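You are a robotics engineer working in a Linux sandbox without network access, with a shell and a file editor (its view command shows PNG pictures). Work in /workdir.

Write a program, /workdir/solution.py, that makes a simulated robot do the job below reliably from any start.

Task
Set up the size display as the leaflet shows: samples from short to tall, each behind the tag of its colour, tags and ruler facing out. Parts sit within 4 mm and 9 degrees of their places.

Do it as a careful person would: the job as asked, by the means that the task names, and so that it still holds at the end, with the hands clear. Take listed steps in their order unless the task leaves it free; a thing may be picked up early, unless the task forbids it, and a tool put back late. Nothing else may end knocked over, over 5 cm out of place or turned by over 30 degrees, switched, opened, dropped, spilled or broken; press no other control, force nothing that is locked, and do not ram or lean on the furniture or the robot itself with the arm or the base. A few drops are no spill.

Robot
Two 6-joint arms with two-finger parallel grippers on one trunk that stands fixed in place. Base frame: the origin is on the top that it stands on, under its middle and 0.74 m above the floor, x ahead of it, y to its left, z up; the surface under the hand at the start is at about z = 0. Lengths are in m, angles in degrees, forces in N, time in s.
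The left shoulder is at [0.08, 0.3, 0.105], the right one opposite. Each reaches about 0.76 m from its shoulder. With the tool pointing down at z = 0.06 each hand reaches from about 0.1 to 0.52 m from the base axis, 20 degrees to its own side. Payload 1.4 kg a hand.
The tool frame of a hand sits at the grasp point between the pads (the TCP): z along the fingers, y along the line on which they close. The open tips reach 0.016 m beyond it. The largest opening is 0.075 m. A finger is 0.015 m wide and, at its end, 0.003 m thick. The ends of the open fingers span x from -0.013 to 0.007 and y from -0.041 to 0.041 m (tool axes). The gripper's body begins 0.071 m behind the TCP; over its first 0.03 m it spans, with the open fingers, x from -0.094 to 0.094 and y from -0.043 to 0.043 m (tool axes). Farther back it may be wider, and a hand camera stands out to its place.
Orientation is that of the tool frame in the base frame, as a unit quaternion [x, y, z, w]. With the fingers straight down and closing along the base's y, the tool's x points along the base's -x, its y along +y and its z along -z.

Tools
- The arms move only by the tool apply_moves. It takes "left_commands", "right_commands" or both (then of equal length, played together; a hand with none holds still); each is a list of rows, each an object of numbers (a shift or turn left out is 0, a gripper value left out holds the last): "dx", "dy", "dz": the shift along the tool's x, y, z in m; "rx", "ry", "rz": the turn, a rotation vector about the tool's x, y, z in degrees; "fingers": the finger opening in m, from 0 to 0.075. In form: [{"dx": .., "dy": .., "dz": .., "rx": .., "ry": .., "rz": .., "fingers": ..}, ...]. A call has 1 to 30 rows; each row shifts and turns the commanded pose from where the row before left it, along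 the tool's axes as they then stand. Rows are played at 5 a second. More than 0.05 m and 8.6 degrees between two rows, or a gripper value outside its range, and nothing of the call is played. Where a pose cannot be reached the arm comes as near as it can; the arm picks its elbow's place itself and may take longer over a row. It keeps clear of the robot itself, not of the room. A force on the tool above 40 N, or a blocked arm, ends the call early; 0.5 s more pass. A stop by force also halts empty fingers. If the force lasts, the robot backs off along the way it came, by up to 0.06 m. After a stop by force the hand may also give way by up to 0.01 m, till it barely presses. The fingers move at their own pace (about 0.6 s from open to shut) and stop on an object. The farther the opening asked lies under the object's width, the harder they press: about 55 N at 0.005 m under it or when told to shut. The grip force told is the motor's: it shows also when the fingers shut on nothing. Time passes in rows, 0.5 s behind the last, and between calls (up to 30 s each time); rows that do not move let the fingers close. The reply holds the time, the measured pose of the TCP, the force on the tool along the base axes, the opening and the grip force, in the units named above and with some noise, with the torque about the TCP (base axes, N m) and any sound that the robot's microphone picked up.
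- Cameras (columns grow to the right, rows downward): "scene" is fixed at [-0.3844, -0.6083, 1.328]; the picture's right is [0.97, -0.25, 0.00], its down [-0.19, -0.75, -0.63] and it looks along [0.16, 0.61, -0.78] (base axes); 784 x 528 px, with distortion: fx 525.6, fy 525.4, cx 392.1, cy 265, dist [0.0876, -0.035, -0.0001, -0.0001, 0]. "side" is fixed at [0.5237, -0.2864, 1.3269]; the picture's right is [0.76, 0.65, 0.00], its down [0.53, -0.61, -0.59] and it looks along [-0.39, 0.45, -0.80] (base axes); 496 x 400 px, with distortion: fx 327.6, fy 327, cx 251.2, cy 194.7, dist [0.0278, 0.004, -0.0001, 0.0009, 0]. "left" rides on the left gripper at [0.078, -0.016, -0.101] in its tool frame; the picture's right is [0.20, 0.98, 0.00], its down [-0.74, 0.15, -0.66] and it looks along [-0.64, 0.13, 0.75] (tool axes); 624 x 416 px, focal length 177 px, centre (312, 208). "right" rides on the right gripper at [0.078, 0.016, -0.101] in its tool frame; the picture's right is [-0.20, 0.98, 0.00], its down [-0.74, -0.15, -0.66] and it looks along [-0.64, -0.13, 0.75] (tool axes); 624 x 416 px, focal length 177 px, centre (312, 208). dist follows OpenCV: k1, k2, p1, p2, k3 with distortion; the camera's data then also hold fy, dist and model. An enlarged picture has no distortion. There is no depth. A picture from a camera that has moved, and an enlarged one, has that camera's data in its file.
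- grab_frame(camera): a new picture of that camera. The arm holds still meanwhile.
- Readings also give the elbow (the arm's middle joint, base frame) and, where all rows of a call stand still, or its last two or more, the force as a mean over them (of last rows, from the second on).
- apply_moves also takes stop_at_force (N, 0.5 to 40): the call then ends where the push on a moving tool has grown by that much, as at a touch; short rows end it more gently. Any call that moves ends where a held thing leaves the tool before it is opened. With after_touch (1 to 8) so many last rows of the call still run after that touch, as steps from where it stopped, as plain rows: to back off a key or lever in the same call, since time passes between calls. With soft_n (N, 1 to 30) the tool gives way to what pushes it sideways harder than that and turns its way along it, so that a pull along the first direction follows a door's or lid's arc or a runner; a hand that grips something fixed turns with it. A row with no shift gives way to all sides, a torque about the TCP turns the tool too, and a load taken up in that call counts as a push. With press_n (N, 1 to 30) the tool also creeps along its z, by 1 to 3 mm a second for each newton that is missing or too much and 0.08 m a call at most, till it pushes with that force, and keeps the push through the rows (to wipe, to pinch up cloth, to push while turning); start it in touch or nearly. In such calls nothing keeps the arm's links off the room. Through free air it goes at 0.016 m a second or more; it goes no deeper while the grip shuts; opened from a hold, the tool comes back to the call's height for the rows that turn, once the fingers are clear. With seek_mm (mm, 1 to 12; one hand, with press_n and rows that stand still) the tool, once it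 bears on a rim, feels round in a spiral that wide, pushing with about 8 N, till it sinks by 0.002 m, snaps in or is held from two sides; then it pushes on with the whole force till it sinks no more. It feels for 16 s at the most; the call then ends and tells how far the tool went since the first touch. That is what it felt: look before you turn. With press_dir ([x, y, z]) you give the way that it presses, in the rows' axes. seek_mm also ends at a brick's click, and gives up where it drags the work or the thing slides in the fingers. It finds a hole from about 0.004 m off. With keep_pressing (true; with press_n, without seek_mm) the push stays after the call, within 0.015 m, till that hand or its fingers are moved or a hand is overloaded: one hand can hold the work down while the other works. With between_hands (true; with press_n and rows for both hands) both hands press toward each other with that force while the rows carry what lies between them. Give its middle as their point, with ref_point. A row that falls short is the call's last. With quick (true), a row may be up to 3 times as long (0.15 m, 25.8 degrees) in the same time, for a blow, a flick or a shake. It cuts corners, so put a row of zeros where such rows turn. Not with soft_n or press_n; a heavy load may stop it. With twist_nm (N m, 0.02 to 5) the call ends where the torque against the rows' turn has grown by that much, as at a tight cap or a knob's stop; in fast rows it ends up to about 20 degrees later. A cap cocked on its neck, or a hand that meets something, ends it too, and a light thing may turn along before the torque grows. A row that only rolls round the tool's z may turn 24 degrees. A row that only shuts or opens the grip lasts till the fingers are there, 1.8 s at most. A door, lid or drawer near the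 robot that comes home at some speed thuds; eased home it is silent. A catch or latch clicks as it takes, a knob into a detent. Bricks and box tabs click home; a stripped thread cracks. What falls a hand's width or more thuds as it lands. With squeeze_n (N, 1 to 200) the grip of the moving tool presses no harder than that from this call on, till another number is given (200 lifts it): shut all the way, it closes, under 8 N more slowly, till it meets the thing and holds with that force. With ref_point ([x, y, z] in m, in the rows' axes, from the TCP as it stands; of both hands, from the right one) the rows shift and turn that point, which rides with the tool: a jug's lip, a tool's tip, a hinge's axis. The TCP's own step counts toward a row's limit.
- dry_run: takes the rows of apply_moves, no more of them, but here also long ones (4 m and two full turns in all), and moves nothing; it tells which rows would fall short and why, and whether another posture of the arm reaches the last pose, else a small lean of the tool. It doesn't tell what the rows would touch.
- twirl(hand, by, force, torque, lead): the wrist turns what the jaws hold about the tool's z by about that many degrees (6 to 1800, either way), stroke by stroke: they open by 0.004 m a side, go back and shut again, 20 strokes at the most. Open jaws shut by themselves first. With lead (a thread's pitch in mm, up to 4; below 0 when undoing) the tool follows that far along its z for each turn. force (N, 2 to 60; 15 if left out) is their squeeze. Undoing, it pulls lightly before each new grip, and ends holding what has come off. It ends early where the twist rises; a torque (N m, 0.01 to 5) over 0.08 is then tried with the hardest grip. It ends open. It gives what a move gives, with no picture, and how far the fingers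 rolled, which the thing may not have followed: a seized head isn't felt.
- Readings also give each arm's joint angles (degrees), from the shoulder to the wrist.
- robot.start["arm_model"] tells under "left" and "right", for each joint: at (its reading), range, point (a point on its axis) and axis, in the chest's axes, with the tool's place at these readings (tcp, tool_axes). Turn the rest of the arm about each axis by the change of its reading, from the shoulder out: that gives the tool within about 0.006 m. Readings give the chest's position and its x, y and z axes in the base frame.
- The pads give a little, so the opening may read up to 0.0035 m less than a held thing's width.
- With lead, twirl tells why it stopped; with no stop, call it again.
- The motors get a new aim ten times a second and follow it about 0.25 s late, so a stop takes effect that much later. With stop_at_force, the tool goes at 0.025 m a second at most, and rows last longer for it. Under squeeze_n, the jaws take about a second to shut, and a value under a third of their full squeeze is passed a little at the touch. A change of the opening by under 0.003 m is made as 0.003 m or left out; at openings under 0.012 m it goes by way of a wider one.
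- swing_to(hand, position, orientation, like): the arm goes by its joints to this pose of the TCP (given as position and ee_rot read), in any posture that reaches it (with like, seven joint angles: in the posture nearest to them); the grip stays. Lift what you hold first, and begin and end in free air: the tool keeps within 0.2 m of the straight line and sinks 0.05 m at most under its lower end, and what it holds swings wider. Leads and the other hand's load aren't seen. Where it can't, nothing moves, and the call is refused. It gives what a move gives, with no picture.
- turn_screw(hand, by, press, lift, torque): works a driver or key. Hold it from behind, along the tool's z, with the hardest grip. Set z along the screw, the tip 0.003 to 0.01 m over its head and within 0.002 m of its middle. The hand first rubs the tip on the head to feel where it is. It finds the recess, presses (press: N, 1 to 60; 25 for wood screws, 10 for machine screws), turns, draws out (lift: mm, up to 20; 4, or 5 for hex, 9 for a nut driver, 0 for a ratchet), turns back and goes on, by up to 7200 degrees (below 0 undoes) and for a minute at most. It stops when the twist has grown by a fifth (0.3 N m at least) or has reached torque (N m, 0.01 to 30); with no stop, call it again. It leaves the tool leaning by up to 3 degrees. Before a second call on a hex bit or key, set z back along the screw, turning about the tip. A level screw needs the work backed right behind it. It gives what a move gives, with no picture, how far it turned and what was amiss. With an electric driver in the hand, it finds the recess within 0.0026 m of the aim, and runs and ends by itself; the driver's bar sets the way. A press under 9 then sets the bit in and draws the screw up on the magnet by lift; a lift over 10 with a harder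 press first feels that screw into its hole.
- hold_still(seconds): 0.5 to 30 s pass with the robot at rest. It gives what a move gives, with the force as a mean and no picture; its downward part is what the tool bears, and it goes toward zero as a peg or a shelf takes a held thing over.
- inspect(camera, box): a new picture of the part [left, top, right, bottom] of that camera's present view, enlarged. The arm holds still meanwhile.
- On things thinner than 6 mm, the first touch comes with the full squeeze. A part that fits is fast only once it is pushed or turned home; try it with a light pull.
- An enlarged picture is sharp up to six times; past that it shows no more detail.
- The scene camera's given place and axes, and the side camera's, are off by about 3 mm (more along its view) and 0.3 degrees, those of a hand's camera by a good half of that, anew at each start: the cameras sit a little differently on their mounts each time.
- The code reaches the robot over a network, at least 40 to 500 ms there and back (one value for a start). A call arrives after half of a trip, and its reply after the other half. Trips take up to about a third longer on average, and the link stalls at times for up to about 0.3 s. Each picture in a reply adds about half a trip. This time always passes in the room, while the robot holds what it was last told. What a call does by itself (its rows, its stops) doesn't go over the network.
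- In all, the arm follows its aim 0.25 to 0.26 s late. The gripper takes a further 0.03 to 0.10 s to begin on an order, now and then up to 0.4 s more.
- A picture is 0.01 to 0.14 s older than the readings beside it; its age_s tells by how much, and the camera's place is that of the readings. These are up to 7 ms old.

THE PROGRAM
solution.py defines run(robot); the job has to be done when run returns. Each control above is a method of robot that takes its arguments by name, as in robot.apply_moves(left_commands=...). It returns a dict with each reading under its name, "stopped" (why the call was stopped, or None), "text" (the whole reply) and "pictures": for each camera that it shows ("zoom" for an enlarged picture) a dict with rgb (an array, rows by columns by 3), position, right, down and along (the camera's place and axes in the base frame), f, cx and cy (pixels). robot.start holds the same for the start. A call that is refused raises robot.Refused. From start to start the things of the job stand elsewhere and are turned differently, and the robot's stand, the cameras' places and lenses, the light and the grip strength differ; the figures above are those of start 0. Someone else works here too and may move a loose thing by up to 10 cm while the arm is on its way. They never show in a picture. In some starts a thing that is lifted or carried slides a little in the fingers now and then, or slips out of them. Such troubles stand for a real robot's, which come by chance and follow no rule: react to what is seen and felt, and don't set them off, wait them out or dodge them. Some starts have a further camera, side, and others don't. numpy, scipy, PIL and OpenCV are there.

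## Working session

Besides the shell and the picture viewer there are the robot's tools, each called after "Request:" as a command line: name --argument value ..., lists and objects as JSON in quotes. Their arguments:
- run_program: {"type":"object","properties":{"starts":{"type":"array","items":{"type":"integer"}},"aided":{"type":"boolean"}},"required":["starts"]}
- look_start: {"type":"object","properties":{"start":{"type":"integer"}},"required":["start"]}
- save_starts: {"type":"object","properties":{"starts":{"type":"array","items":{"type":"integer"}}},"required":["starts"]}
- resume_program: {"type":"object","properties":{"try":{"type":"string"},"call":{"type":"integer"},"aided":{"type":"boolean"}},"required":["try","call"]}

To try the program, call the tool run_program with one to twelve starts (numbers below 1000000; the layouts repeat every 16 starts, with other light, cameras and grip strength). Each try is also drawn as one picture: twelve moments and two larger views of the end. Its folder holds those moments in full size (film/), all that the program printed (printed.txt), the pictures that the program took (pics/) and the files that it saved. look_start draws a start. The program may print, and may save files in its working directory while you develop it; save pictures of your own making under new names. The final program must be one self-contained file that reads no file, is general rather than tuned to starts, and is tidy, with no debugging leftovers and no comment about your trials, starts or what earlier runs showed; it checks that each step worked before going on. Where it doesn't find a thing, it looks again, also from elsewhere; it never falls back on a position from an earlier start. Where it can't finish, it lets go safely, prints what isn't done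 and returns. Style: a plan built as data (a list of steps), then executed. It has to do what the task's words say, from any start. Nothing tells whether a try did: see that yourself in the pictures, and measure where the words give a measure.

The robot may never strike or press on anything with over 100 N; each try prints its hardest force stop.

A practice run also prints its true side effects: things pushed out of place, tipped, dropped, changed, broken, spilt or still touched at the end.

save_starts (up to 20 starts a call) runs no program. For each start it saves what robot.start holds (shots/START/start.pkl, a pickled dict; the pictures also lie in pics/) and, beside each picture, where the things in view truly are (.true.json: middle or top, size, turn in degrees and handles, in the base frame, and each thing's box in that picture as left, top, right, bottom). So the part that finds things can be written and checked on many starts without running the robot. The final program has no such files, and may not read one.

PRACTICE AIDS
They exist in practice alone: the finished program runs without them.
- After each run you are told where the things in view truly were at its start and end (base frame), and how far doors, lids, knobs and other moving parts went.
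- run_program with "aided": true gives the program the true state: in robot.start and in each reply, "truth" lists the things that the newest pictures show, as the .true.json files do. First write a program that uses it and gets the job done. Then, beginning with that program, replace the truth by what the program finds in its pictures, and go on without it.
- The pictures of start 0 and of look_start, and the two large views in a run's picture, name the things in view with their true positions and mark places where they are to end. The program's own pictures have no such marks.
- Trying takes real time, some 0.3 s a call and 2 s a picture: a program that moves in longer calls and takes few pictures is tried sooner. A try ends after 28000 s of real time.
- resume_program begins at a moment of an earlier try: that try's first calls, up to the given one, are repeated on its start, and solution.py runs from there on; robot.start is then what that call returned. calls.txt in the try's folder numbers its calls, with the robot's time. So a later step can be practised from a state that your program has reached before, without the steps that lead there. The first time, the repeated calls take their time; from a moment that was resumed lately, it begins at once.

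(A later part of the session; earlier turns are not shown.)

View /workdir/tmp/e1.png

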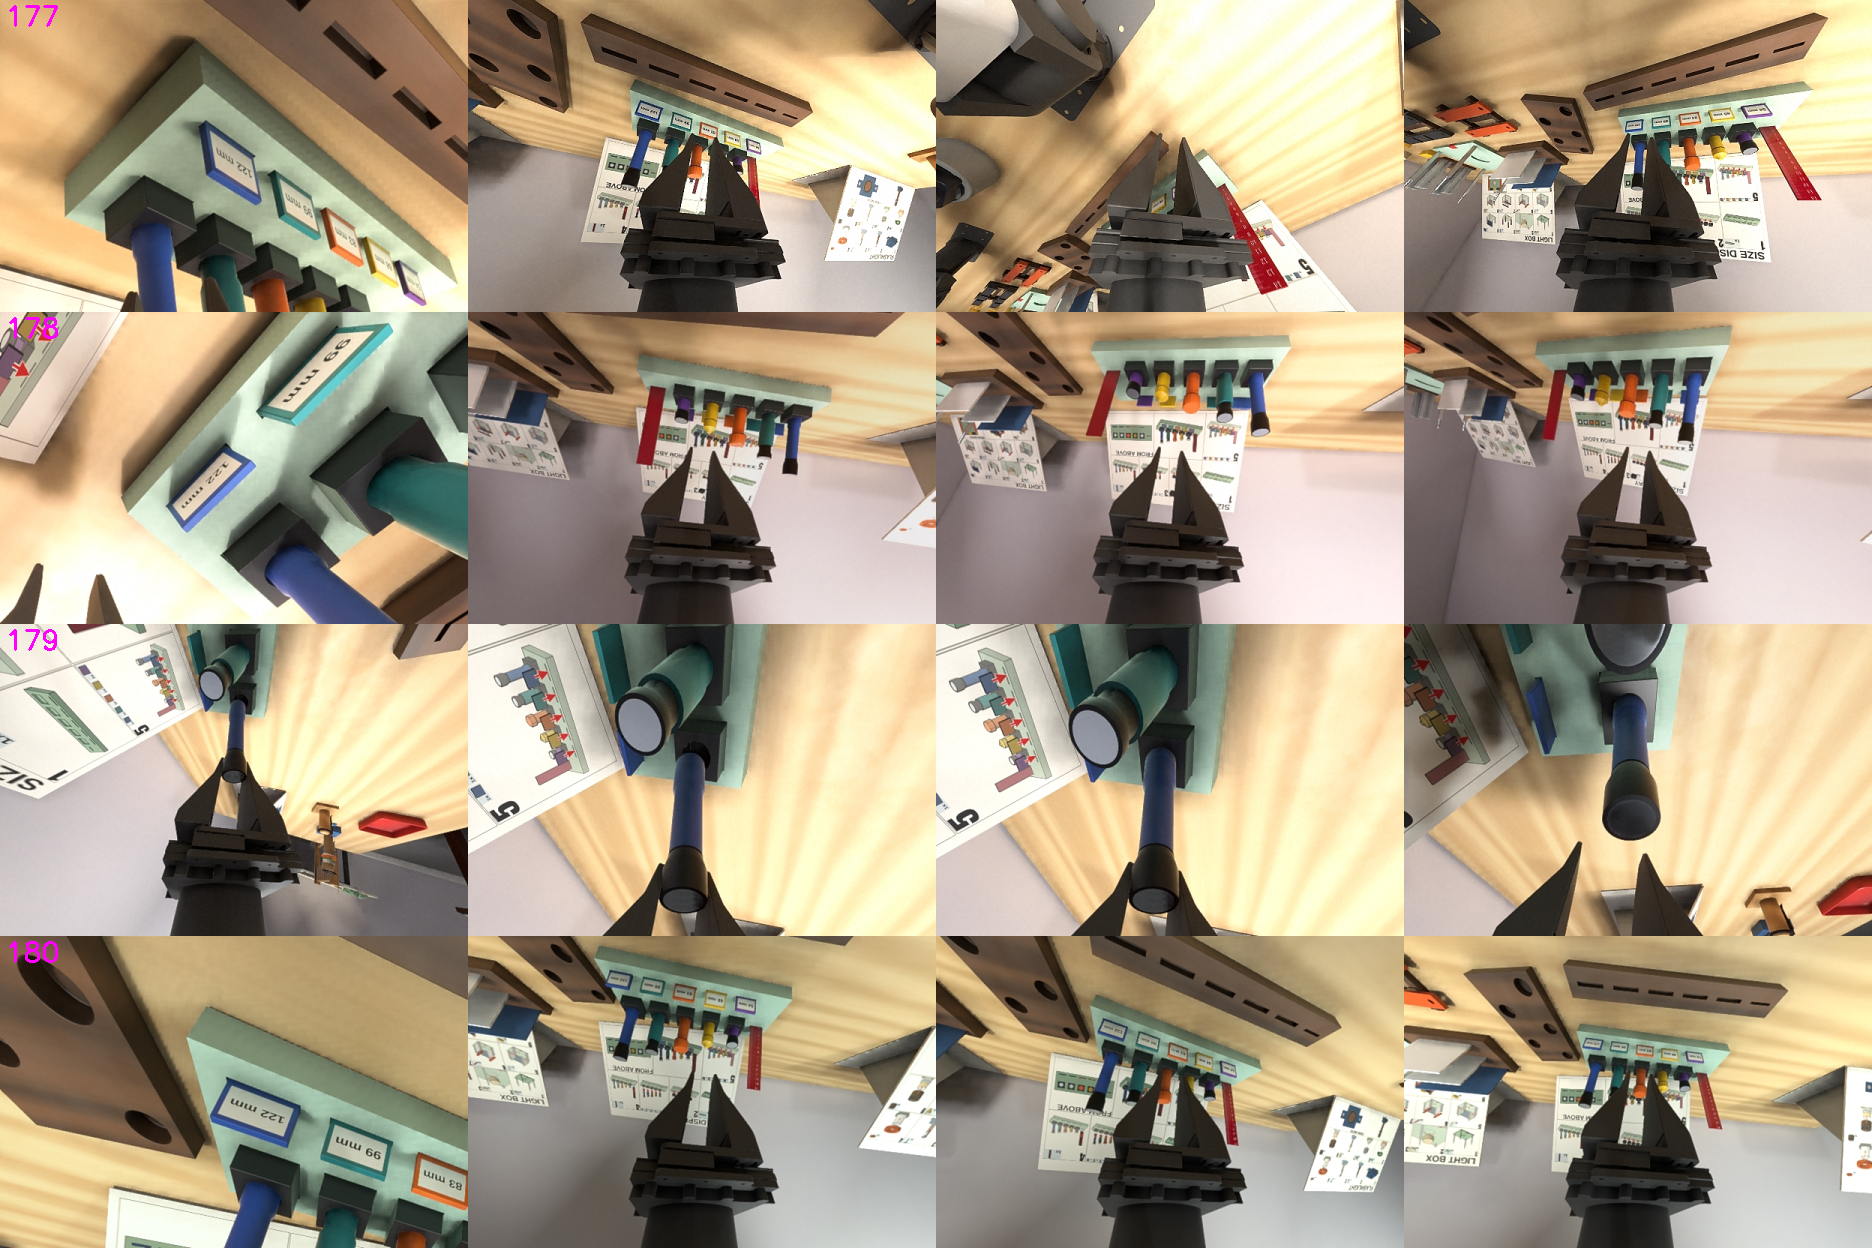

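View /workdir/tmp/e2.png

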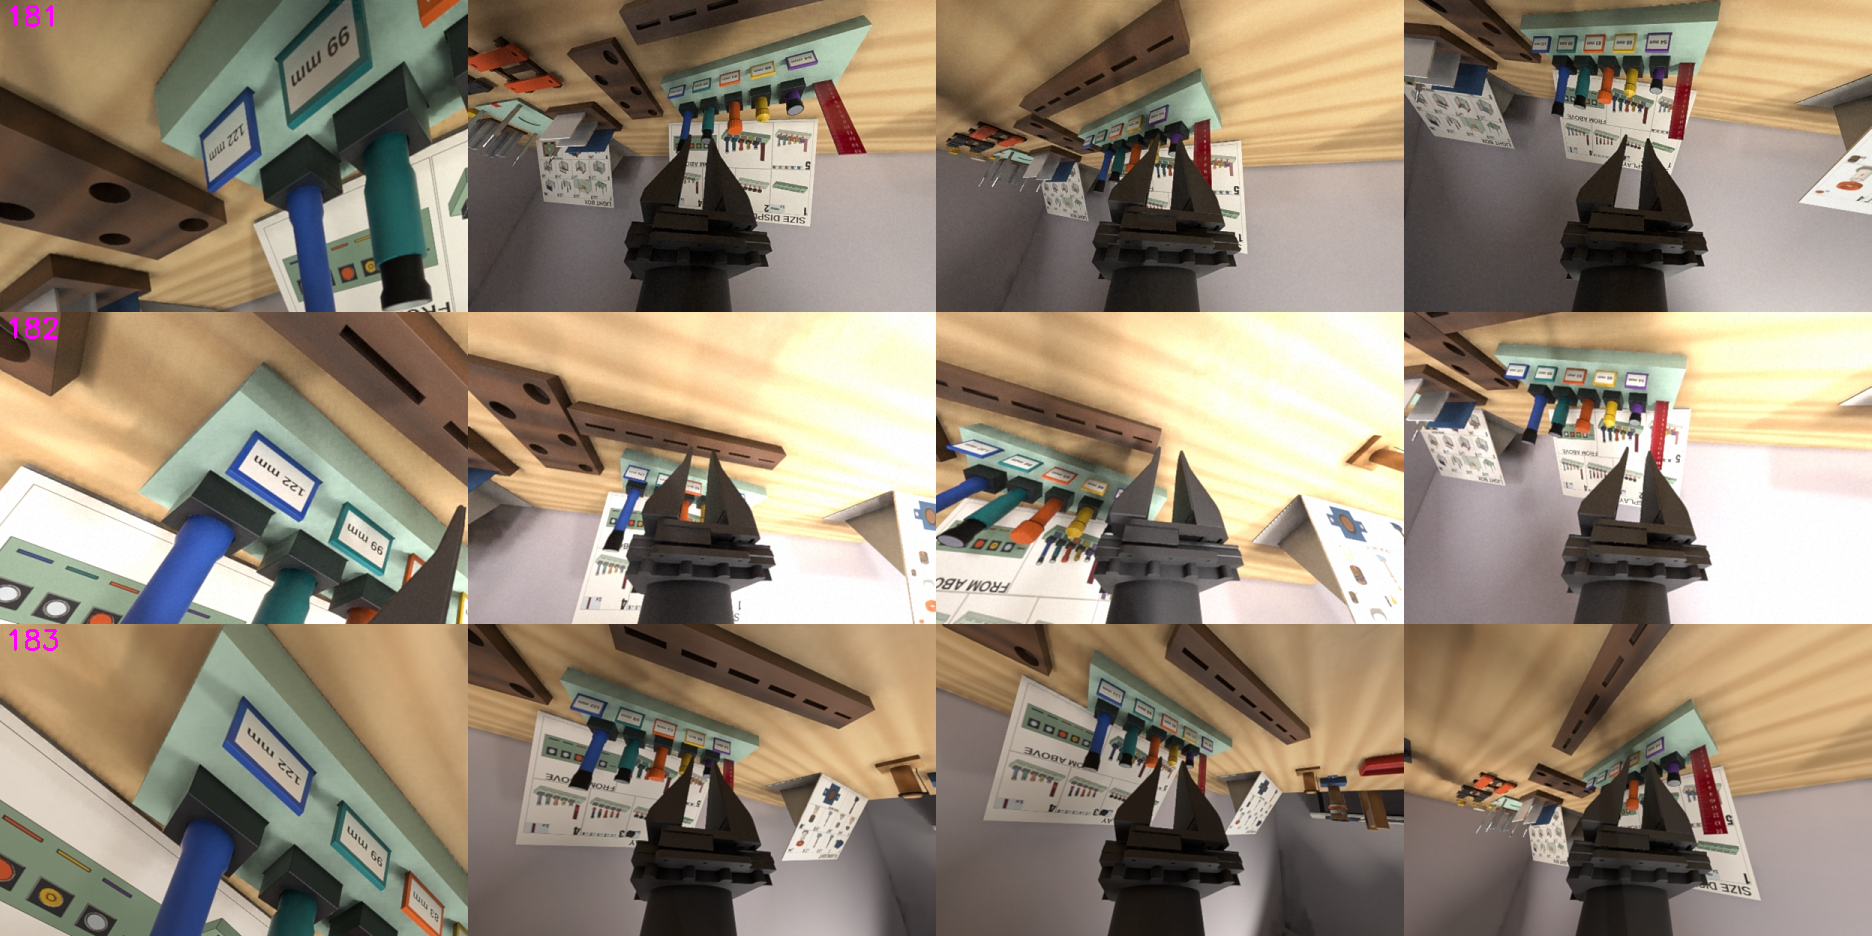

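View /workdir/tmp/e3.png

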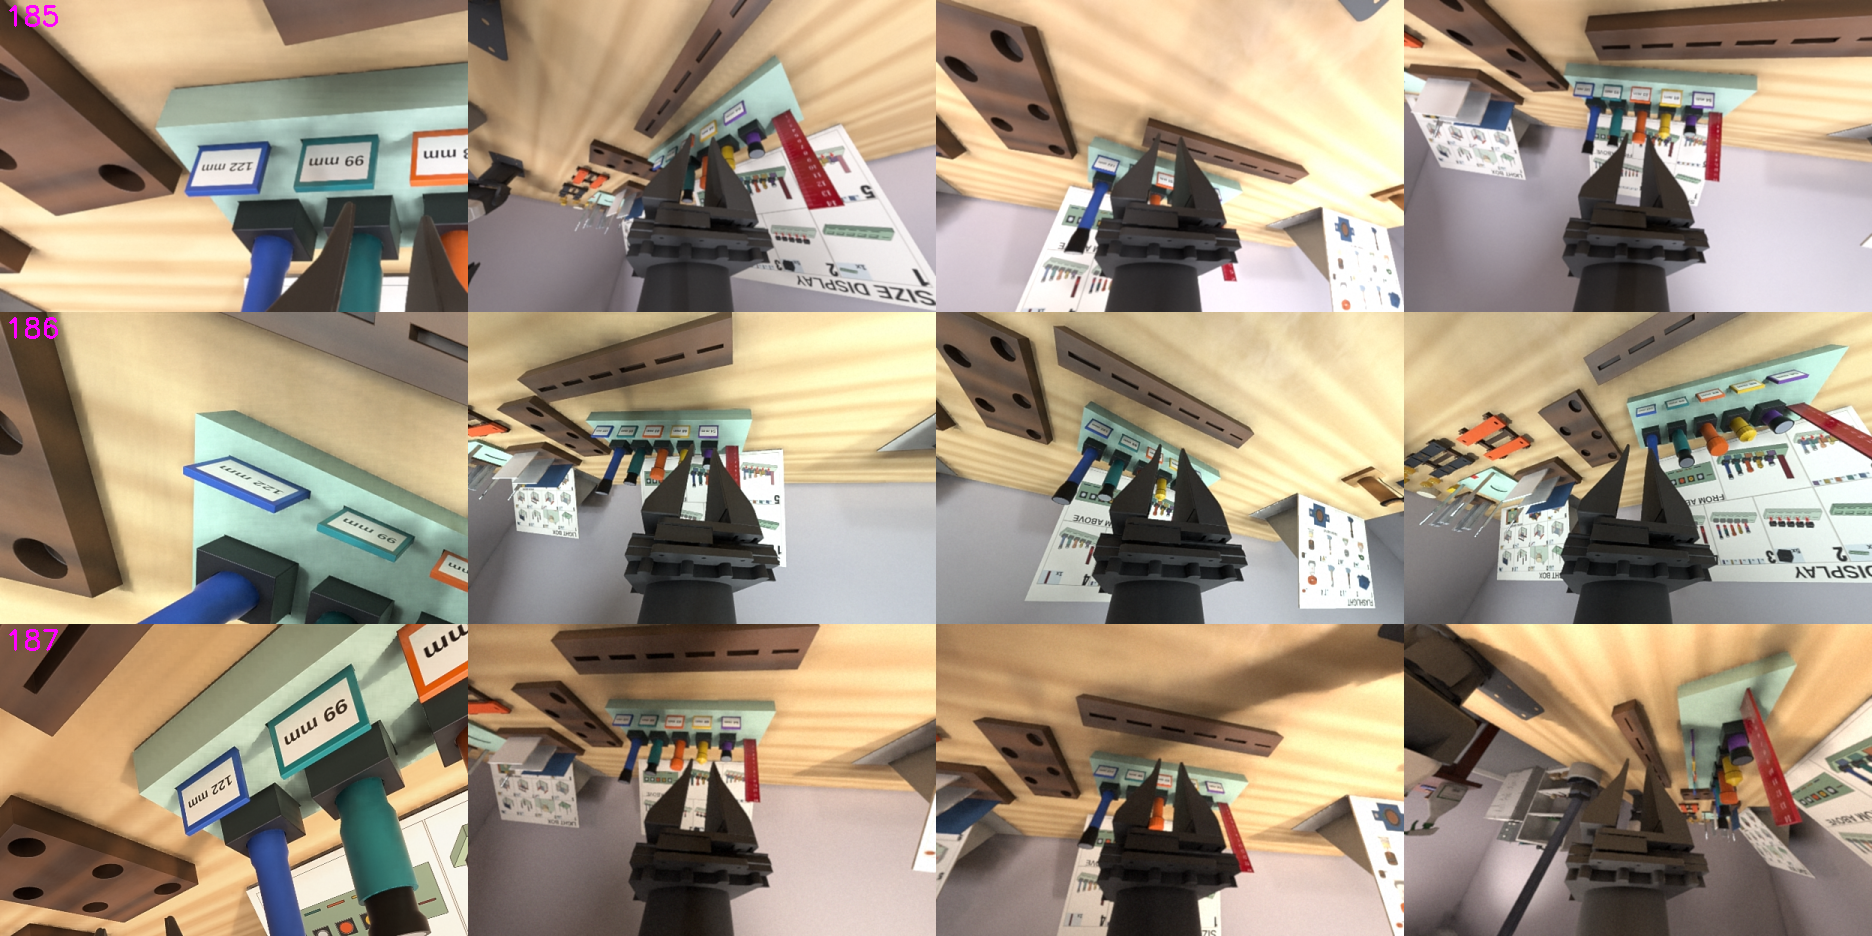

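```bash
cd /workdir && cmp solution.py tmp/solution_030.py && echo same && wc -l solution.py && python3 -m py_compile solution.py && echo compiles && python3 dev/unused.py; grep -nE "open\(|truth|pickle|np\.load|imread|imwrite|\.save\(" solution.py | head -20; ls -d tries/* 2>/dev/null | tail -20; ls
```

```text
same
2210 solution.py
compiles
once: ['run', '__post_init__']
outline {'eye'}
undefined: set()
long: 3 143 prints 4 dbg 0
__pycache__
build.py
dev
exp
lib.py
mont.py
pics
runs
shots
solution.py
src
start0
tmp
```

```bash
cd /workdir && ls -ltr --time-style=full-iso runs | tail -24; for d in $(ls -d runs/*030* runs/*031* 2>/dev/null); do echo "== $d"; ls $d | head -20; done | head -80
```

```text
drwxr-xr-x 4 agent agent 4096 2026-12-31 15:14:44.860658294 +0000 028_start168
drwxr-xr-x 4 agent agent 4096 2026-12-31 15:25:02.456684344 +0000 028_start167
drwxr-xr-x 4 agent agent 4096 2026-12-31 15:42:00.064727265 +0000 028_start173
drwxr-xr-x 4 agent agent 4096 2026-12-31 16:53:00.588906966 +0000 029_start172
drwxr-xr-x 4 agent agent 4096 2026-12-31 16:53:23.920907951 +0000 029_start169
drwxr-xr-x 4 agent agent 4096 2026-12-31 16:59:22.060923056 +0000 029_start168
drwxr-xr-x 4 agent agent 4096 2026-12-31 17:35:17.745013979 +0000 029_start173
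drwxr-xr-x 4 agent agent 4096 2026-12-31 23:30:33.053913024 +0000 029_start160
drwxr-xr-x 4 agent agent 4096 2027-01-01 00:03:40.281996842 +0000 030_start175
drwxr-xr-x 4 agent agent 4096 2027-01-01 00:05:25.394001275 +0000 030_start189
drwxr-xr-x 4 agent agent 4096 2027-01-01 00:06:00.562002758 +0000 030_start176
drwxr-xr-x 4 agent agent 4096 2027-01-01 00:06:07.906003068 +0000 030_start184
drwxr-xr-x 4 agent agent 4096 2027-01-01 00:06:23.602003730 +0000 030_start174
drwxr-xr-x 4 agent agent 4096 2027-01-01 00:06:28.218003925 +0000 030_start188
drwxr-xr-x 4 agent agent 4096 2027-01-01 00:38:14.950084348 +0000 031_start186
drwxr-xr-x 4 agent agent 4096 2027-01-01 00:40:46.602090744 +0000 031_start185
drwxr-xr-x 4 agent agent 4096 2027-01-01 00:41:56.710093701 +0000 031_start180
drwxr-xr-x 4 agent agent 4096 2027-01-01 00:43:10.494096813 +0000 031_start183
drwxr-xr-x 4 agent agent 4096 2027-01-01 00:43:35.910097885 +0000 031_start182
drwxr-xr-x 4 agent agent 4096 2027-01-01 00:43:59.962098900 +0000 031_start187
drwxr-xr-x 4 agent agent 4096 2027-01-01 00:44:22.790099862 +0000 031_start181
drwxr-xr-x 4 agent agent 4096 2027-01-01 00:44:24.770099946 +0000 031_start177
drwxr-xr-x 4 agent agent 4096 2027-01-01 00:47:14.990107126 +0000 031_start178
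drwxr-xr-x 4 agent agent 4096 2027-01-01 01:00:18.378140168 +0000 031_start179
== runs/030_start174
calls.txt
film
film.png
pics
printed.txt
solution.py
== runs/030_start175
calls.txt
film
film.png
pics
printed.txt
solution.py
== runs/030_start176
calls.txt
film
film.png
pics
printed.txt
solution.py
== runs/030_start184
calls.txt
film
film.png
pics
printed.txt
solution.py
== runs/030_start188
calls.txt
film
film.png
pics
printed.txt
solution.py
== runs/030_start189
calls.txt
film
film.png
pics
printed.txt
solution.py
== runs/031_start177
calls.txt
film
film.png
pics
printed.txt
solution.py
== runs/031_start178
calls.txt
film
film.png
pics
printed.txt
solution.py
== runs/031_start179
calls.txt
film
film.png
pics
printed.txt
solution.py
== runs/031_start180
calls.txt
film
film.png
pics
printed.txt
solution.py
== runs/031_start181
calls.txt
film
film.png
pics
printed.txt
solution.py
== runs/031_start182
calls.txt
film
```

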